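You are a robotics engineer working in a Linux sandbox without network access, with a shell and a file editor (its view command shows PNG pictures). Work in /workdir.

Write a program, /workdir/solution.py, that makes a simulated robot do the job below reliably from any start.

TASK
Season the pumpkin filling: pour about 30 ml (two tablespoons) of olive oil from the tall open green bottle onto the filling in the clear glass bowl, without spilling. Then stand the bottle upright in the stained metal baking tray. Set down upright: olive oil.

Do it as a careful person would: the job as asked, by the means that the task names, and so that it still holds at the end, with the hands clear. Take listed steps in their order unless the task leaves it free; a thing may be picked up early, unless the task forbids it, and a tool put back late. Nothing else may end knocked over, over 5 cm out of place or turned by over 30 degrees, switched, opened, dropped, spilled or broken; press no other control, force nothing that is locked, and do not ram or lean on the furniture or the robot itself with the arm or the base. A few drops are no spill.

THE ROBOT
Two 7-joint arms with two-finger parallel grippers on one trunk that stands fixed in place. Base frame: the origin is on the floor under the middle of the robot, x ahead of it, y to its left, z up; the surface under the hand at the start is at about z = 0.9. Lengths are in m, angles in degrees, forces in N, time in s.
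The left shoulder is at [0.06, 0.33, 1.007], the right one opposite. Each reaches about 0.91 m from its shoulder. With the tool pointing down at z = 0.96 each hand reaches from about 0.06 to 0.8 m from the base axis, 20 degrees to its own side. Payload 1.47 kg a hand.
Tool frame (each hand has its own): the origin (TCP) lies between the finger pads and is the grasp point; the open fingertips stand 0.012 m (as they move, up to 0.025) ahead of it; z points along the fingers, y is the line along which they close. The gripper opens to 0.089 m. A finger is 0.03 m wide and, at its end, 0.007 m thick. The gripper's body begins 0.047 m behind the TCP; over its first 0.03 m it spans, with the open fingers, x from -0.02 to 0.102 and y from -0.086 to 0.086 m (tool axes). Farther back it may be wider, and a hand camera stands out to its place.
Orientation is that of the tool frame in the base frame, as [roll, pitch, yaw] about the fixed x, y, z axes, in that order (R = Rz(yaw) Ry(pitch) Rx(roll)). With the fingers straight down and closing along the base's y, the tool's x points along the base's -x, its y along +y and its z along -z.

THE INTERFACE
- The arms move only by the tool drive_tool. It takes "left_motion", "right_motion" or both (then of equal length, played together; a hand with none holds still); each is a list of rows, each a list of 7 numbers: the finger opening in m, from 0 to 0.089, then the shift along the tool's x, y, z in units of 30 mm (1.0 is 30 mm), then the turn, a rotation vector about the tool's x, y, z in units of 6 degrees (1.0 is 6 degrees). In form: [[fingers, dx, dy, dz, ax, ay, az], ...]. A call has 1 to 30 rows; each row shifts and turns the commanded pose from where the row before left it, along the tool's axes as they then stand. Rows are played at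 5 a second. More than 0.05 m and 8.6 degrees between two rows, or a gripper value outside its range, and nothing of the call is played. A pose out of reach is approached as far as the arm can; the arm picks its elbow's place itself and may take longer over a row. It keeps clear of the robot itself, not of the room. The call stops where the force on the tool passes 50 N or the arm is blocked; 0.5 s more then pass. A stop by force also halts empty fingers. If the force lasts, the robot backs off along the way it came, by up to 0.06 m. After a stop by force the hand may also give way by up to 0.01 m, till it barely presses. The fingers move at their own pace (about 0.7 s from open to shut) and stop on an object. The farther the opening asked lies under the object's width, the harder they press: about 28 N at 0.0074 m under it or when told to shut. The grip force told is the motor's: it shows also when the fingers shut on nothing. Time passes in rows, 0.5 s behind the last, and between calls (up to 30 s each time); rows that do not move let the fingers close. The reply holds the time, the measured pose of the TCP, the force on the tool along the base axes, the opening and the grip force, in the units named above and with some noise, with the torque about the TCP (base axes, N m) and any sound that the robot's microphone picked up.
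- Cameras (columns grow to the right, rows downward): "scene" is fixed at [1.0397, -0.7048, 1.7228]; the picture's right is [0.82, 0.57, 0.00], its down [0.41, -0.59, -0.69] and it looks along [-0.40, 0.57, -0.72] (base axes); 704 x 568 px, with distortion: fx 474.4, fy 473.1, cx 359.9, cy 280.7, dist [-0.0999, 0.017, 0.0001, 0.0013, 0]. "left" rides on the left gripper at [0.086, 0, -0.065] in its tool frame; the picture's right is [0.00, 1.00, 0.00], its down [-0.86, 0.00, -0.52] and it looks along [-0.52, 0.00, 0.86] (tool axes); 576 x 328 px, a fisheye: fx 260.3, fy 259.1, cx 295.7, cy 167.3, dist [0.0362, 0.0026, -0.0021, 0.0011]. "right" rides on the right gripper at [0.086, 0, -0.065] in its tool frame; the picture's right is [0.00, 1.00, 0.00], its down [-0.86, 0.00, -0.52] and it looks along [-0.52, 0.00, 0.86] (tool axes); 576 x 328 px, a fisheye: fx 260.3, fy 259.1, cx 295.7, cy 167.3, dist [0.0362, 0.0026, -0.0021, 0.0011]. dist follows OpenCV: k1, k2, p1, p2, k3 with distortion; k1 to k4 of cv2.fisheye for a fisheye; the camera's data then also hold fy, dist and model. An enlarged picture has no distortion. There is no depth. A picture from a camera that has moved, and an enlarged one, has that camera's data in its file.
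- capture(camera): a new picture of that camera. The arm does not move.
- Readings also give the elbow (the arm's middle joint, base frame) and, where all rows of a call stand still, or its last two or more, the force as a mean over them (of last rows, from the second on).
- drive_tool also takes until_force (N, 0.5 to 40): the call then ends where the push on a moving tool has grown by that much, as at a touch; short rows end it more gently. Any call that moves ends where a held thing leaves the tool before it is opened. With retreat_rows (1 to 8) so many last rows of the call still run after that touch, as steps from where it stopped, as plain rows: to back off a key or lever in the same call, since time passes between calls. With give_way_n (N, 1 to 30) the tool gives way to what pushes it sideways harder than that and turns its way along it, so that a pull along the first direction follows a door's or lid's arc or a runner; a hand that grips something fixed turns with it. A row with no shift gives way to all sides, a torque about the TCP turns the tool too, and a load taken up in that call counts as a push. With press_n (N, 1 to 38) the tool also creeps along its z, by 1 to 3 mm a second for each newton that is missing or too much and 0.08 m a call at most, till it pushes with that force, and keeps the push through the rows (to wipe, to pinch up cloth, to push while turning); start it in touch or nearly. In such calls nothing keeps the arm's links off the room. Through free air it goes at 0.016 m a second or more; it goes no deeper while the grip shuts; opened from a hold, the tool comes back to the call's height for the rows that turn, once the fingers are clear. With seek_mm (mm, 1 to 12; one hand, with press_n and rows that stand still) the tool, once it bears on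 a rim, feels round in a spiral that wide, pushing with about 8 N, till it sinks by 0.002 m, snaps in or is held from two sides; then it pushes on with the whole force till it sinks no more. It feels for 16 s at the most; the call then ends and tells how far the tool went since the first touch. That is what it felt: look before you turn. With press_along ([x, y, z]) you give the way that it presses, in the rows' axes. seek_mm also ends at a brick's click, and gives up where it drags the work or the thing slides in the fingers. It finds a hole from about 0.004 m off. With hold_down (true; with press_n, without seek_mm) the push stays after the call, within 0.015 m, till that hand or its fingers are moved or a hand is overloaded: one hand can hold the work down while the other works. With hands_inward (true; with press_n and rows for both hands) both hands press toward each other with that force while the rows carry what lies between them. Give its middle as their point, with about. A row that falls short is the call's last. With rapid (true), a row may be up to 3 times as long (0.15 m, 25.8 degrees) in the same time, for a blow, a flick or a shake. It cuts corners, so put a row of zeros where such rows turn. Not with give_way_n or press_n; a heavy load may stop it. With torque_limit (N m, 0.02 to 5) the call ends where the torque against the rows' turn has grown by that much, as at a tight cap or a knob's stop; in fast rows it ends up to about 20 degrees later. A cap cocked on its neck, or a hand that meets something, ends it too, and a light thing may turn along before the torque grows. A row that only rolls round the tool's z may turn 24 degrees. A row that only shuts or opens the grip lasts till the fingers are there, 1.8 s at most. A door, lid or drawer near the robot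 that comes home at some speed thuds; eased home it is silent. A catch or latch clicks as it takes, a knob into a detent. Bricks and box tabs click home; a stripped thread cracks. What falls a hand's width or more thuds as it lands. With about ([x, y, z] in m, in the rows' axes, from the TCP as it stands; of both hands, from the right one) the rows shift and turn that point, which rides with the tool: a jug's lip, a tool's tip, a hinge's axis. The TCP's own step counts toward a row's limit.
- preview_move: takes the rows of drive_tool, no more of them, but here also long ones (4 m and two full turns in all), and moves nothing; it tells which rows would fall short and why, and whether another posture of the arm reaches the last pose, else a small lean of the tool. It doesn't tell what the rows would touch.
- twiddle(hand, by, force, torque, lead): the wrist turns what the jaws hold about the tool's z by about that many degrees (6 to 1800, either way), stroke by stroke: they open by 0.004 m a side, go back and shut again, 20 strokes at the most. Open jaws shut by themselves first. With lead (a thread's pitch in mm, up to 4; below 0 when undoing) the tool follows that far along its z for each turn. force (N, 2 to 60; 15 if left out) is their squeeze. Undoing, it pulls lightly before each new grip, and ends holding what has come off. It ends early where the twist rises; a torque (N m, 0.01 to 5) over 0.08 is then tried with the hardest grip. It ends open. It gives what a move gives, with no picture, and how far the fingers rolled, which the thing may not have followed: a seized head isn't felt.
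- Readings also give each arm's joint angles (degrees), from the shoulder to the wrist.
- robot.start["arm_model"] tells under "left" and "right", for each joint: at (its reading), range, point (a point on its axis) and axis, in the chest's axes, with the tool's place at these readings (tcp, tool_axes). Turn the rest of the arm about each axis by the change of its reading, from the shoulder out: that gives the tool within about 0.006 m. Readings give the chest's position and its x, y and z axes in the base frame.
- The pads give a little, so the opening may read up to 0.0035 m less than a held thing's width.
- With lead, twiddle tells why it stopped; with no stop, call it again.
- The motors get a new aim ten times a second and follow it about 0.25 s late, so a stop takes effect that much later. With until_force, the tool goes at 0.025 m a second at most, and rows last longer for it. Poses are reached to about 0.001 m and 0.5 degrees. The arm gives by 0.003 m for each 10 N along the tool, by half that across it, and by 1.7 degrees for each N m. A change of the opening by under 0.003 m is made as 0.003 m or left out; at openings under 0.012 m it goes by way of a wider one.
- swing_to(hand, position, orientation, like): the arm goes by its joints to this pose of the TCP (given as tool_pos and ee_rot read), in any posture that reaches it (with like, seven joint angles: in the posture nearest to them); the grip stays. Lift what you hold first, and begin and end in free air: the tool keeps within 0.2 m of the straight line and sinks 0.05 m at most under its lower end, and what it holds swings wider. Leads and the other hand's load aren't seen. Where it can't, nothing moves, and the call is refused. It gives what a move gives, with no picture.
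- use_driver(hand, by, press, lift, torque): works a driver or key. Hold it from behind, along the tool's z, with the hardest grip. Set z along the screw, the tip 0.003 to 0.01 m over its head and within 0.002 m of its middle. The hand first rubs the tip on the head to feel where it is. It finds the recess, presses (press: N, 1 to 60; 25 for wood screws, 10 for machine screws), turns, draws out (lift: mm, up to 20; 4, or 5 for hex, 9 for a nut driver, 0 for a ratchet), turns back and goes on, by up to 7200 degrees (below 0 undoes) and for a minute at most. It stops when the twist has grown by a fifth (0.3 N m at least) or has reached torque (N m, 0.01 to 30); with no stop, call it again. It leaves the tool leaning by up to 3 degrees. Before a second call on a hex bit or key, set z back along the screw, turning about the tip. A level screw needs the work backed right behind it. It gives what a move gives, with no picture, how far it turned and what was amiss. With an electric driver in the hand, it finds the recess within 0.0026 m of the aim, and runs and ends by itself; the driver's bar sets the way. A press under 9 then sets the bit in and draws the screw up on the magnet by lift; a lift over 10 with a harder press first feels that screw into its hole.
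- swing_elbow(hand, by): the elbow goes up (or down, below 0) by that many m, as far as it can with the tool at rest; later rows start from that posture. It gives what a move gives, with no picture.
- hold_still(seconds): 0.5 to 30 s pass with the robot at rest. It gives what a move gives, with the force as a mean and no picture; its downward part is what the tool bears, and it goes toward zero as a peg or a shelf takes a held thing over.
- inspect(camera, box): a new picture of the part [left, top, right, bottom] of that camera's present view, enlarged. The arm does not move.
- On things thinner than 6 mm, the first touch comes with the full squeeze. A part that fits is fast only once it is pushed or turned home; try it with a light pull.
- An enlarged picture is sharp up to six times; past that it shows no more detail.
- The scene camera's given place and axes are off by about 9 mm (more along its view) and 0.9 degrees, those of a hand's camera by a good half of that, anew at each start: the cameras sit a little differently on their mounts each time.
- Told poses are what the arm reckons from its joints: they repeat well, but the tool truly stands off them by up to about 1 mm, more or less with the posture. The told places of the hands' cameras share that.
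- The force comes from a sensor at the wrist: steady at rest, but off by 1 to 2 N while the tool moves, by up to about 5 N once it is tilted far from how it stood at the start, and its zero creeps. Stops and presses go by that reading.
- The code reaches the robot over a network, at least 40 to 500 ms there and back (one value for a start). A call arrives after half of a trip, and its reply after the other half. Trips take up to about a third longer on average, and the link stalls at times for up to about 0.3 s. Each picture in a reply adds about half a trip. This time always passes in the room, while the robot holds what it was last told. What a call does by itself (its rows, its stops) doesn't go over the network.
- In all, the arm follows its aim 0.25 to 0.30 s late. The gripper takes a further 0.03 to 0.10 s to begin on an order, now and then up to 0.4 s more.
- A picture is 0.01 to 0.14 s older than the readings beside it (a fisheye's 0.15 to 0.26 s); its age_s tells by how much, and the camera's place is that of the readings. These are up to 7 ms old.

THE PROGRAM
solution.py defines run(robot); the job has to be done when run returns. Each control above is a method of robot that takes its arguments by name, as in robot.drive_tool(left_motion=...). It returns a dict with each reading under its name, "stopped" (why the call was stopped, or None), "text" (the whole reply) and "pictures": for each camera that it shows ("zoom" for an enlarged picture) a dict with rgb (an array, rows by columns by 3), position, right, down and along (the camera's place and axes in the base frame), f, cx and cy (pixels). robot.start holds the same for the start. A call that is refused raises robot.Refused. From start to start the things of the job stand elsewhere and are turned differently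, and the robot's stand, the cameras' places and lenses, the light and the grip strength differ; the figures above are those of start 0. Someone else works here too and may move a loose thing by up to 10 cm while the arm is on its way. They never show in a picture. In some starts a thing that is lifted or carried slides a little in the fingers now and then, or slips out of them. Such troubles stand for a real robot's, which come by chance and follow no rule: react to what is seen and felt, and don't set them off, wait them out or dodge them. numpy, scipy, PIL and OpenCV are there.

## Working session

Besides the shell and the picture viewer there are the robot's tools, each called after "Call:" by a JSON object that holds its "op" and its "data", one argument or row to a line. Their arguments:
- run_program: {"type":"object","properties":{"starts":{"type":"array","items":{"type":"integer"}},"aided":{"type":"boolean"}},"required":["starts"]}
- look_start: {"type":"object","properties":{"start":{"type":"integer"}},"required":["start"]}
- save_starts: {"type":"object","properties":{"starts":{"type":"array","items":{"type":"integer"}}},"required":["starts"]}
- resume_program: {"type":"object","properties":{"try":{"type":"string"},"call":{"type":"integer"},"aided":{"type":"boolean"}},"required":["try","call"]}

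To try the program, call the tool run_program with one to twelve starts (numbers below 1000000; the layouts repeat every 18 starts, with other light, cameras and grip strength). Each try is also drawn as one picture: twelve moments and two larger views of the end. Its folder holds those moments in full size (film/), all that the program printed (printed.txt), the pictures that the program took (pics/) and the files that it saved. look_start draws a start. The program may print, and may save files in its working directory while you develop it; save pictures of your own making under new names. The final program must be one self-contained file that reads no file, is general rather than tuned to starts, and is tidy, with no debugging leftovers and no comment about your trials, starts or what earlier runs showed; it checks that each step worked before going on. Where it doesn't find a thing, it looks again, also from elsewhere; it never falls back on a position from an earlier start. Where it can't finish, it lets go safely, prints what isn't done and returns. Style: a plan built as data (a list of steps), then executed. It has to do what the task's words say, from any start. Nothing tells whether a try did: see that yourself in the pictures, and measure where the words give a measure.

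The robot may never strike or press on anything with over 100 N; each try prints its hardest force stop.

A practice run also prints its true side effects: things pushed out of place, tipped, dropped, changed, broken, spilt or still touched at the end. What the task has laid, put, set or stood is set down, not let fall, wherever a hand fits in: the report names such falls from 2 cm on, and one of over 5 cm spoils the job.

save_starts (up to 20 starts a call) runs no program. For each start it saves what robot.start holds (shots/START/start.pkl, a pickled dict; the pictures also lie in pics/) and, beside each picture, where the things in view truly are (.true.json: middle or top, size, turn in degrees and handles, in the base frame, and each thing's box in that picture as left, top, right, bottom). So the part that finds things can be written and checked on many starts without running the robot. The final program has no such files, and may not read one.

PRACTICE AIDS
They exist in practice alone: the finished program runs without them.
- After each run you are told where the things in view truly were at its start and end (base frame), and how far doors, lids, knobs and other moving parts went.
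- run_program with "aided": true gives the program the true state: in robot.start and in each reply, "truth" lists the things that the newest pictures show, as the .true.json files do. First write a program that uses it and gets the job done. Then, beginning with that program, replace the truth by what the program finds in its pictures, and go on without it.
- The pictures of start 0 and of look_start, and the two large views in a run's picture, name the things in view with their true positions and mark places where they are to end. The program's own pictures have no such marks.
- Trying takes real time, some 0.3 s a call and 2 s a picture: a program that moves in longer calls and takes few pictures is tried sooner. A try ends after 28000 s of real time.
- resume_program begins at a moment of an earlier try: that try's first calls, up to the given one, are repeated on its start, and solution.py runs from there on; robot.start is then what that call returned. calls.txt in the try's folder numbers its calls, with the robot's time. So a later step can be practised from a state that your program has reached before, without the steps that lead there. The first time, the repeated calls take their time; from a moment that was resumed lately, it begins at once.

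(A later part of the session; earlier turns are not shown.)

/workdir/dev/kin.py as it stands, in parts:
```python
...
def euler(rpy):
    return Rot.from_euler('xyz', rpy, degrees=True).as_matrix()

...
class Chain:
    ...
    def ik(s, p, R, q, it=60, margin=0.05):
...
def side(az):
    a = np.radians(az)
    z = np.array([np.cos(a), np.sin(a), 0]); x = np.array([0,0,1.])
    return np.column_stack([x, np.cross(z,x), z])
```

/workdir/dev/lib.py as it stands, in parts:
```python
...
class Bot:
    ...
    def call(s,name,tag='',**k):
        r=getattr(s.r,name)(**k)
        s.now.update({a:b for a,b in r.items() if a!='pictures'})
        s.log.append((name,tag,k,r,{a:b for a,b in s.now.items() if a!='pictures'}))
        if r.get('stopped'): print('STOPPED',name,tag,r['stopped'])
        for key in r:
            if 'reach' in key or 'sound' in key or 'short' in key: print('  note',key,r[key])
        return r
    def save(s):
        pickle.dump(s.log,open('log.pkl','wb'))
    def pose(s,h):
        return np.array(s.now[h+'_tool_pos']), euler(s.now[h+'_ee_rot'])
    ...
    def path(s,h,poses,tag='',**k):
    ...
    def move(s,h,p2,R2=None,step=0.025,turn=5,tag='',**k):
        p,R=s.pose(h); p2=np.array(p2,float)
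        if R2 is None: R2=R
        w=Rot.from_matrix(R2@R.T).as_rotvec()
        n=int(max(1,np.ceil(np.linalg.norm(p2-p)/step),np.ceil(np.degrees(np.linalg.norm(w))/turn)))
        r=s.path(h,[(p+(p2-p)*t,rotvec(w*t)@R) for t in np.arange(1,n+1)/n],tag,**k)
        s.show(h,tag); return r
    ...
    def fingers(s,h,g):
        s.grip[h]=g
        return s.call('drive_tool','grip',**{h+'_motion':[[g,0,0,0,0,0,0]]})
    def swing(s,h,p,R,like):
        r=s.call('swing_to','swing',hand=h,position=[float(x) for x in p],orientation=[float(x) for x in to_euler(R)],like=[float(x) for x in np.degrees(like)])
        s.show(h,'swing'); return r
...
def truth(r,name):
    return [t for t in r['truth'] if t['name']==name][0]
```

View /workdir/pics/a.png

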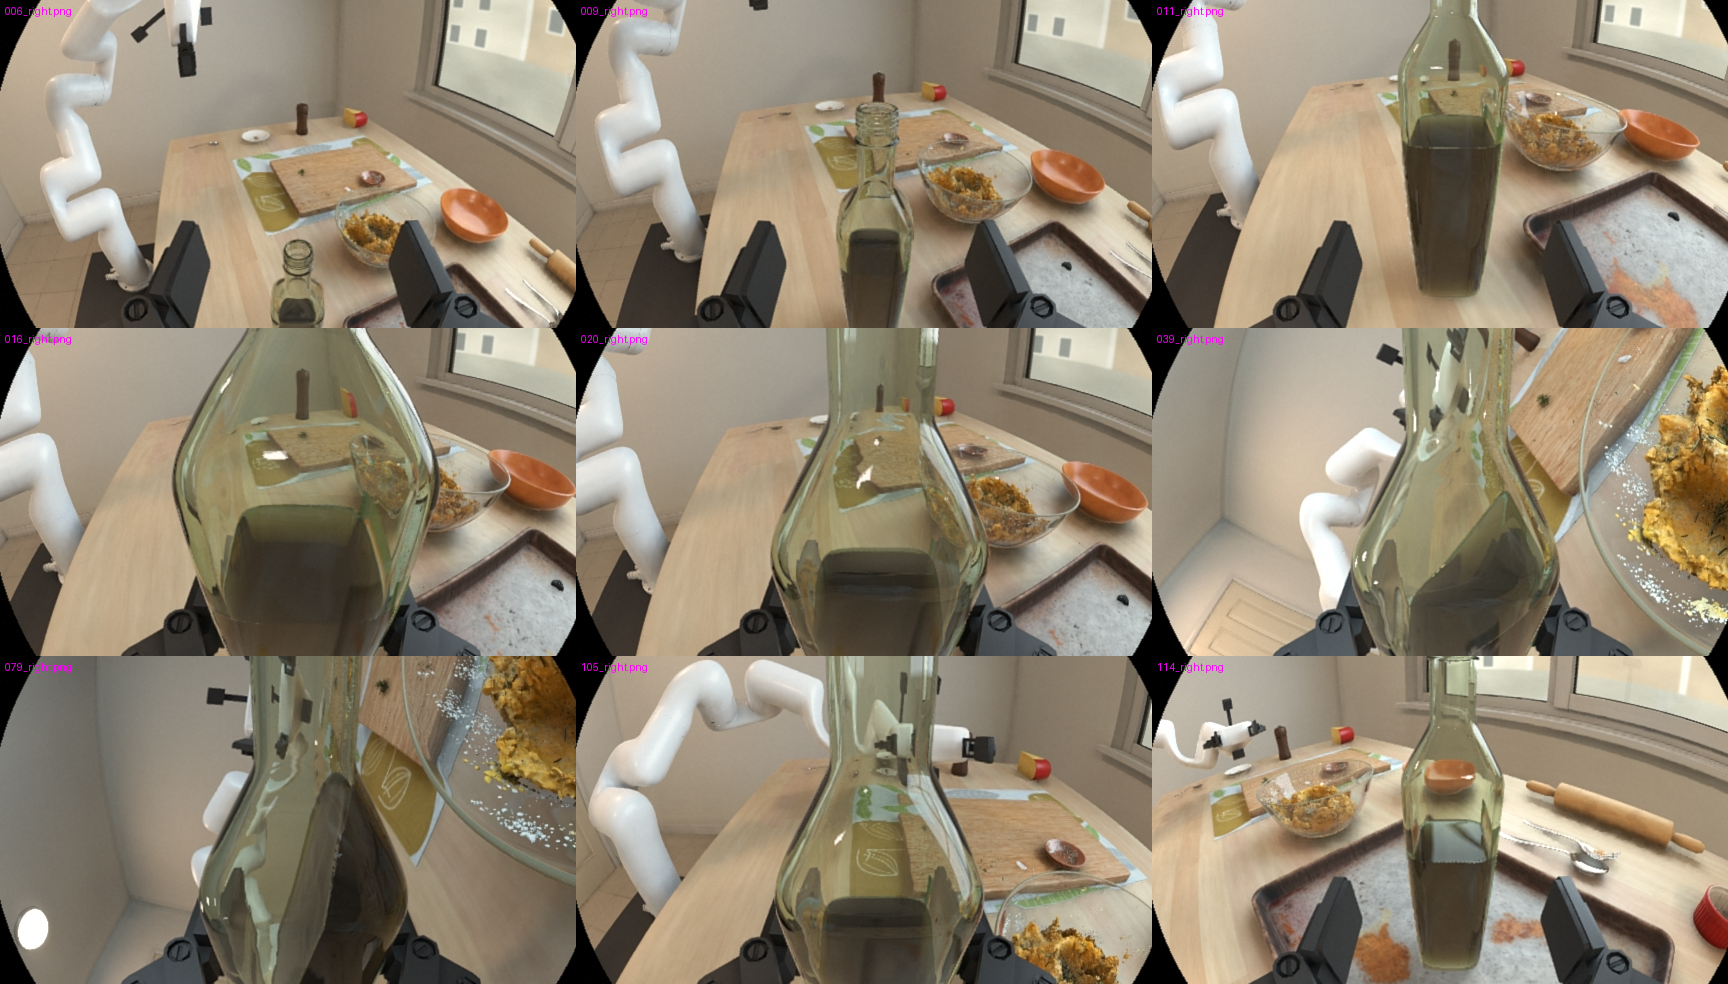

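View /workdir/pics/b.png

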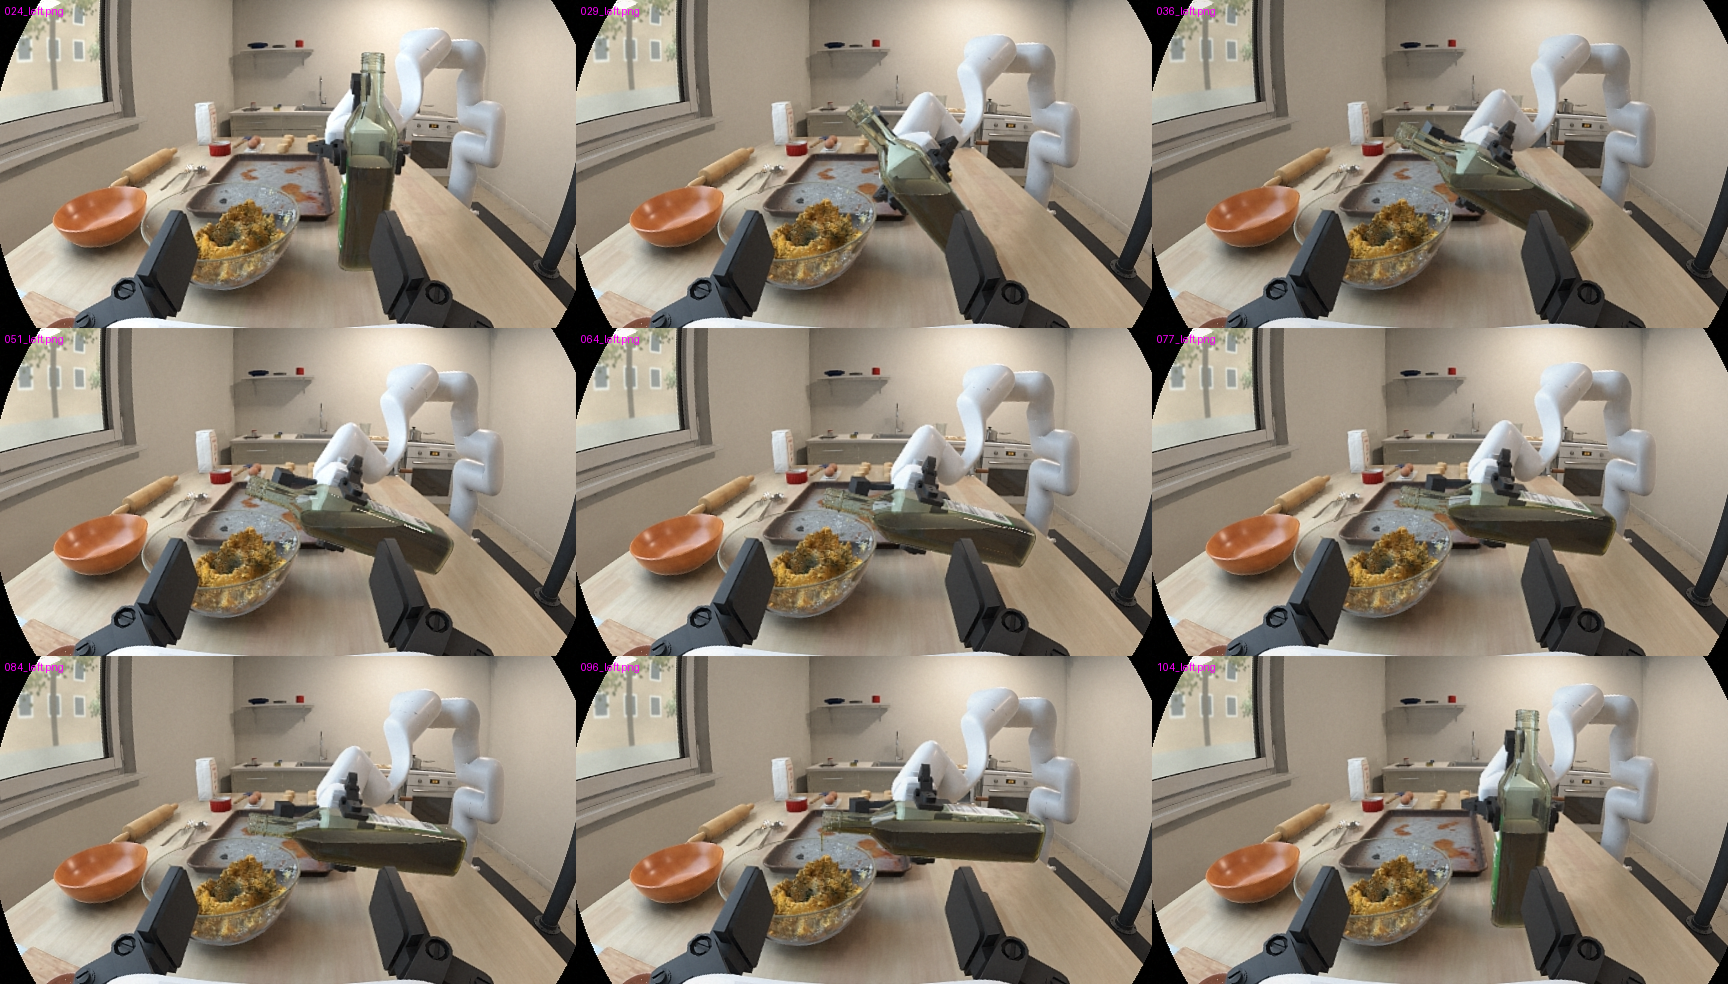

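```bash
cd /workdir; cat > dev/rel.py <<'EOF'
import pickle,sys
sys.path.insert(0,'/workdir/dev')
from kin import *
L=pickle.load(open(sys.argv[1]+'/log.pkl','rb')); h=sys.argv[2] if len(sys.argv)>2 else 'right'
last=None
for i,(name,tag,k,r,now) in enumerate(L):
    t=[t for t in r.get('truth',[]) if t['name']=='olive oil bottle']
    if t and r.get('pictures'):
        p=np.array(now[h+'_tool_pos']);R=euler(now[h+'_ee_rot'])
        print(i,name,tag,now['time'],t[0]['centre'],t[0]['tilt'],t[0]['yaw'],t[0]['foot_top_z'],np.round(R.T@(np.array(t[0]['centre'])-p),4))
EOF
python3 dev/rel.py runs/003_start4; python3 -c "
import pickle
L=pickle.load(open('runs/003_start4/log.pkl','rb'))
for i in (10,11,12,13,14): print(L[i][0],L[i][1],L[i][3]['text'].replace('\n',' | ')[400:])
"
```

```text
4 capture  7.9 [0.434, -0.065, 1.044] 0 70.0 [0.9, 1.188] [-0.2363  0.      0.0893]
6 capture  10.2 [0.434, -0.065, 1.044] 0 70.0 [0.9, 1.188] [-0.1049  0.0005  0.0905]
8 capture  12.2 [0.434, -0.065, 1.044] 0 70.0 [0.9, 1.188] [ 0.0133 -0.0003  0.09  ]
12 capture  19.1 [0.434, -0.065, 1.044] 0 70.0 [0.9, 1.188] [ 0.014  -0.0008 -0.0003]
15 capture  24.1 [0.433, -0.066, 1.05] 0 70.0 [0.906, 1.194] [-0.0095 -0.0006 -0.0009]
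18 capture  29.9 [0.503, 0.101, 1.067] 1 90.0 [0.922, 1.211] [-0.0145 -0.0013 -0.0011]
22 capture 40 39.0 [0.526, 0.101, 1.035] 40 90.0 [0.904, 1.166] [-0.0148 -0.0007 -0.0011]
27 capture 60 50.5 [0.531, 0.101, 1.044] 60 90.0 [0.945, 1.143] [-0.0161 -0.0008 -0.0009]
29 capture  54.4 [0.531, 0.101, 1.044] 60 90.0 [0.945, 1.143] [-0.0161 -0.0008 -0.0009]
33 capture 66 61.0 [0.524, 0.101, 1.037] 66 90.0 [0.95, 1.124] [-0.0157 -0.0004 -0.0009]
38 capture 70 71.3 [0.52, 0.101, 1.033] 70 90.0 [0.954, 1.112] [-0.0161 -0.001  -0.0012]
43 capture 73 81.5 [0.518, 0.101, 1.029] 73 91.0 [0.956, 1.101] [-0.0159 -0.001  -0.0005]
48 capture 76 91.6 [0.516, 0.101, 1.031] 76 90.0 [0.966, 1.095] [-0.016  -0.0012 -0.0011]
53 capture 78 101.7 [0.515, 0.101, 1.036] 78 90.0 [0.975, 1.097] [-0.0162 -0.0006 -0.0011]
58 capture 80 112.7 [0.514, 0.101, 1.042] 80 90.0 [0.985, 1.098] [-0.0163 -0.0012 -0.001 ]
60 capture  116.6 [0.514, 0.101, 1.042] 80 90.0 [0.985, 1.098] [-0.0163 -0.0012 -0.001 ]
64 capture 82 123.0 [0.513, 0.101, 1.048] 82 90.0 [0.997, 1.099] [-0.0162 -0.0005 -0.0007]
69 capture 84 133.2 [0.514, 0.101, 1.054] 84 91.0 [1.008, 1.1] [-0.0163 -0.0002 -0.0011]
74 capture 86 143.3 [0.513, 0.101, 1.06] 86 91.0 [1.019, 1.102] [-0.0165 -0.     -0.0012]
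80 capture  162.0 [0.502, 0.101, 1.065] 0 90.0 [0.921, 1.209] [-0.0147 -0.0009 -0.0008]
81 capture  162.0 [0.502, 0.101, 1.065] 0 90.0 [0.921, 1.209] [-0.0147 -0.0009 -0.0008]
88 capture  176.1 [0.688, -0.262, 1.046] 0 44.0 [0.902, 1.19] [-0.0173 -0.0003  0.0882]
drive_tool in ight_wrist_force: [0.1, -0.5, 0.2] | right_moment: [-0.03, -0.02, 0.05] | right_finger_gap: 0.0887 | right_grip_force: 0.0 | right_joint angles: [20.2, -15.5, -8.7, 155.1, 114.3, 68.5, -145.1] | right_elbow: [0.0359, -0.347, 1.3028] | right joints allow a turn about the tool's z of: [320.0, -30.0] | chest position: [-0.0, 0.0001, 1.007] | chest axes: [[1.0, 0.0, 0.0], [0.0, 1.0, 0.0], [0.0, 0.0, 1.0]]
drive_tool grip ht_ee_rot: [132.1, -90.0, 117.7] | right_wrist_force: [0.2, -0.2, 0.5] | right_mean force: [0.07, -0.46, 0.51] | right_moment: [-0.05, -0.05, -0.01] | right_finger_gap: 0.0611 | right_grip_force: 27.6 | right_joint angles: [20.2, -15.5, -8.7, 155.1, 114.3, 68.4, -145.1] | right_elbow: [0.0359, -0.347, 1.3028] | right joints allow a turn about the tool's z of: [320.0, -30.0] | chest position: [-0.0, 0.0001, 1.007] | chest axes: [[1.0, 0.0, 0.0], [0.0, 1.0, 0.0], [0.0, 0.0, 1.0]]
capture  
drive_tool lift | right_wrist_force: [0.6, 0.0, -6.6] | right_moment: [-0.05, -0.03, 0.08] | right_finger_gap: 0.0611 | right_grip_force: 27.8 | right_joint angles: [20.0, -20.2, -7.9, 154.2, 112.2, 65.7, -139.7] | right_elbow: [0.013, -0.3549, 1.2998] | right joints allow a turn about the tool's z of: [320.0, -30.0] | chest position: [0.0001, 0.0001, 1.007] | chest axes: [[1.0, 0.0, -0.0001], [0.0, 1.0, 0.0], [0.0001, 0.0, 1.0]]
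hold_still held | right_ee_rot: [126.3, -90.0, 123.9] | right_wrist_force: [0.3, -0.1, -6.8] | right_mean force: [0.45, 0.02, -6.86] | right_moment: [-0.03, -0.03, 0.05] | right_finger_gap: 0.0611 | right_grip_force: 27.6 | right_joint angles: [20.0, -20.2, -7.9, 154.2, 112.2, 65.7, -139.7] | right_elbow: [0.013, -0.3549, 1.2998] | chest position: [0.0001, 0.0001, 1.007] | chest axes: [[1.0, 0.0, -0.0001], [0.0, 1.0, 0.0], [0.0001, 0.0, 1.0]]
```

```bash
cd /workdir; sed -i "s/if t and r.get('pictures'):/if t and (r.get('pictures') or len(sys.argv)>3):/" dev/rel.py; python3 dev/rel.py runs/003_start4 right all | sed -n '11,24p;80,90p'
```

```text
10 drive_tool in 17.2 [0.434, -0.065, 1.044] 0 70.0 [0.9, 1.188] [ 0.014  -0.0009 -0.0002]
11 drive_tool grip 19.1 [0.434, -0.065, 1.044] 0 70.0 [0.9, 1.188] [ 0.014  -0.0008 -0.0003]
12 capture  19.1 [0.434, -0.065, 1.044] 0 70.0 [0.9, 1.188] [ 0.014  -0.0008 -0.0003]
13 drive_tool lift 21.4 [0.433, -0.066, 1.05] 0 70.0 [0.906, 1.194] [-0.0093 -0.0005 -0.0008]
14 hold_still held 24.1 [0.433, -0.066, 1.05] 0 70.0 [0.906, 1.194] [-0.0095 -0.0006 -0.0009]
15 capture  24.1 [0.433, -0.066, 1.05] 0 70.0 [0.906, 1.194] [-0.0095 -0.0006 -0.0009]
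16 drive_tool carry 27.5 [0.503, 0.101, 1.067] 1 90.0 [0.922, 1.211] [-0.0146 -0.0013 -0.0012]
17 swing_to swing 29.9 [0.503, 0.101, 1.067] 1 90.0 [0.922, 1.211] [-0.0145 -0.0013 -0.0011]
18 capture  29.9 [0.503, 0.101, 1.067] 1 90.0 [0.922, 1.211] [-0.0145 -0.0013 -0.0011]
19 hold_still upright 33.8 [0.503, 0.101, 1.067] 1 90.0 [0.922, 1.211] [-0.0145 -0.0012 -0.0012]
20 drive_tool  37.3 [0.526, 0.101, 1.034] 40 90.0 [0.904, 1.165] [-0.0152 -0.0004 -0.0011]
21 hold_still 40 39.0 [0.526, 0.101, 1.035] 40 90.0 [0.904, 1.166] [-0.0148 -0.0007 -0.0011]
22 capture 40 39.0 [0.526, 0.101, 1.035] 40 90.0 [0.904, 1.166] [-0.0148 -0.0007 -0.0011]
23 hold_still 40 42.9 [0.526, 0.101, 1.035] 40 90.0 [0.904, 1.166] [-0.0148 -0.0007 -0.0011]
79 hold_still upright 162.0 [0.502, 0.101, 1.065] 0 90.0 [0.921, 1.209] [-0.0147 -0.0009 -0.0008]
80 capture  162.0 [0.502, 0.101, 1.065] 0 90.0 [0.921, 1.209] [-0.0147 -0.0009 -0.0008]
81 capture  162.0 [0.502, 0.101, 1.065] 0 90.0 [0.921, 1.209] [-0.0147 -0.0009 -0.0008]
82 drive_tool carry 166.2 [0.498, -0.26, 1.072] 0 60.0 [0.927, 1.216] [-0.0179 -0.0007 -0.0013]
83 drive_tool carry 169.3 [0.688, -0.262, 1.052] 0 44.0 [0.908, 1.196] [-0.0182 -0.0014 -0.0009]
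84 drive_tool set 170.8 [0.688, -0.262, 1.046] 0 44.0 [0.902, 1.19] [-0.0176 -0.0008 -0.0011]
85 hold_still  172.4 [0.688, -0.262, 1.046] 0 44.0 [0.902, 1.19] [-0.0176 -0.0008 -0.0011]
86 drive_tool grip 174.6 [0.688, -0.262, 1.046] 0 44.0 [0.902, 1.19] [-0.0165  0.0002 -0.0016]
87 drive_tool back 176.1 [0.688, -0.262, 1.046] 0 44.0 [0.902, 1.19] [-0.0173 -0.0003  0.0882]
88 capture  176.1 [0.688, -0.262, 1.046] 0 44.0 [0.902, 1.19] [-0.0173 -0.0003  0.0882]
```

```bash
cd /workdir; cat > dev/e2.py <<'EOF'
def run(robot):
    b=Bot(robot)
    try: go(b,robot)
    finally: b.save()
def go(b,robot):
    S=robot.start; h='right'
    b.show=lambda *a:None
    def rel(tag):
        t=truth(b.now,'olive oil bottle'); p,R=b.pose(h)
        print(tag,b.now['time'],t['centre'],t['tilt'],np.round(R.T@(np.array(t['centre'])-p)*1000,1),b.now[h+'_wrist_force'],b.now[h+'_finger_gap'],b.now[h+'_grip_force'])
        return t
    bt=truth(S,'olive oil bottle')
    B=np.array(bt['centre']); az=(bt['yaw']-45)%90+45
    c=Chain(S,h)
    for hh in ('left','right'):
        p,R=b.pose(hh); b.move(hh,[p[0],p[1],1.32],tag='up')
    b.move('left',[0.35,0.35,1.3],tag='away')
    R=side(az); G=np.array([B[0],B[1],1.03]); pre=G-R[:,2]*0.09
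    hi=pre+[0,0,0.25]
    q=c.ik(hi,R,np.radians([20,6,-3,100,100,90,-140]))
    b.swing(h,hi,R,q); rel('swung')
    b.move(h,pre,R,tag='down'); t=rel('down')
    if np.linalg.norm(np.array(t['centre'])-B)>0.005:
        B=np.array(t['centre']); az=(t['yaw']-45)%90+45
        R=side(az); G=np.array([B[0],B[1],1.03]); pre=G-R[:,2]*0.09
        b.move(h,pre,R,tag='down'); t=rel('down')
    b.move(h,G,R,step=0.015,tag='in'); rel('in')
    b.fingers(h,0.0); rel('grip')
    for dz in (0.005,0.01,0.02,0.03,0.05,0.08):
        b.move(h,G+[0,0,dz],R,step=0.004,tag='lift'); rel(f'lift {dz}')
    b.call('hold_still',seconds=10); rel('hold')
    for k in range(2):
        for P in ([0.5,0.1,1.11],[0.45,-0.1,1.11],[0.45,-0.1,1.2],[0.45,-0.1,1.11]):
            b.move(h,P,side(80),step=0.01 if k==0 else 0.025); rel(f'carry {k}')
    b.move(h,[0.45,-0.1,1.02],step=0.005,until_force=5,tag='set'); rel('set')
    b.fingers(h,0.089); rel('open')
    b.move(h,[0.45,-0.1,1.03]); b.fingers(h,0.0); rel('regrip')
    for dz in (0.03,0.08):
        b.move(h,[0.45,-0.1,1.03+dz],step=0.01,tag='lift'); rel(f'lift {dz}')
    b.move(h,[0.45,-0.1,1.02],step=0.005,until_force=5,tag='set'); rel('set')
    b.fingers(h,0.089); rel('open')
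EOF
cat dev/kin.py dev/lib.py dev/e2.py > solution.py
```

```text
(no output)
```

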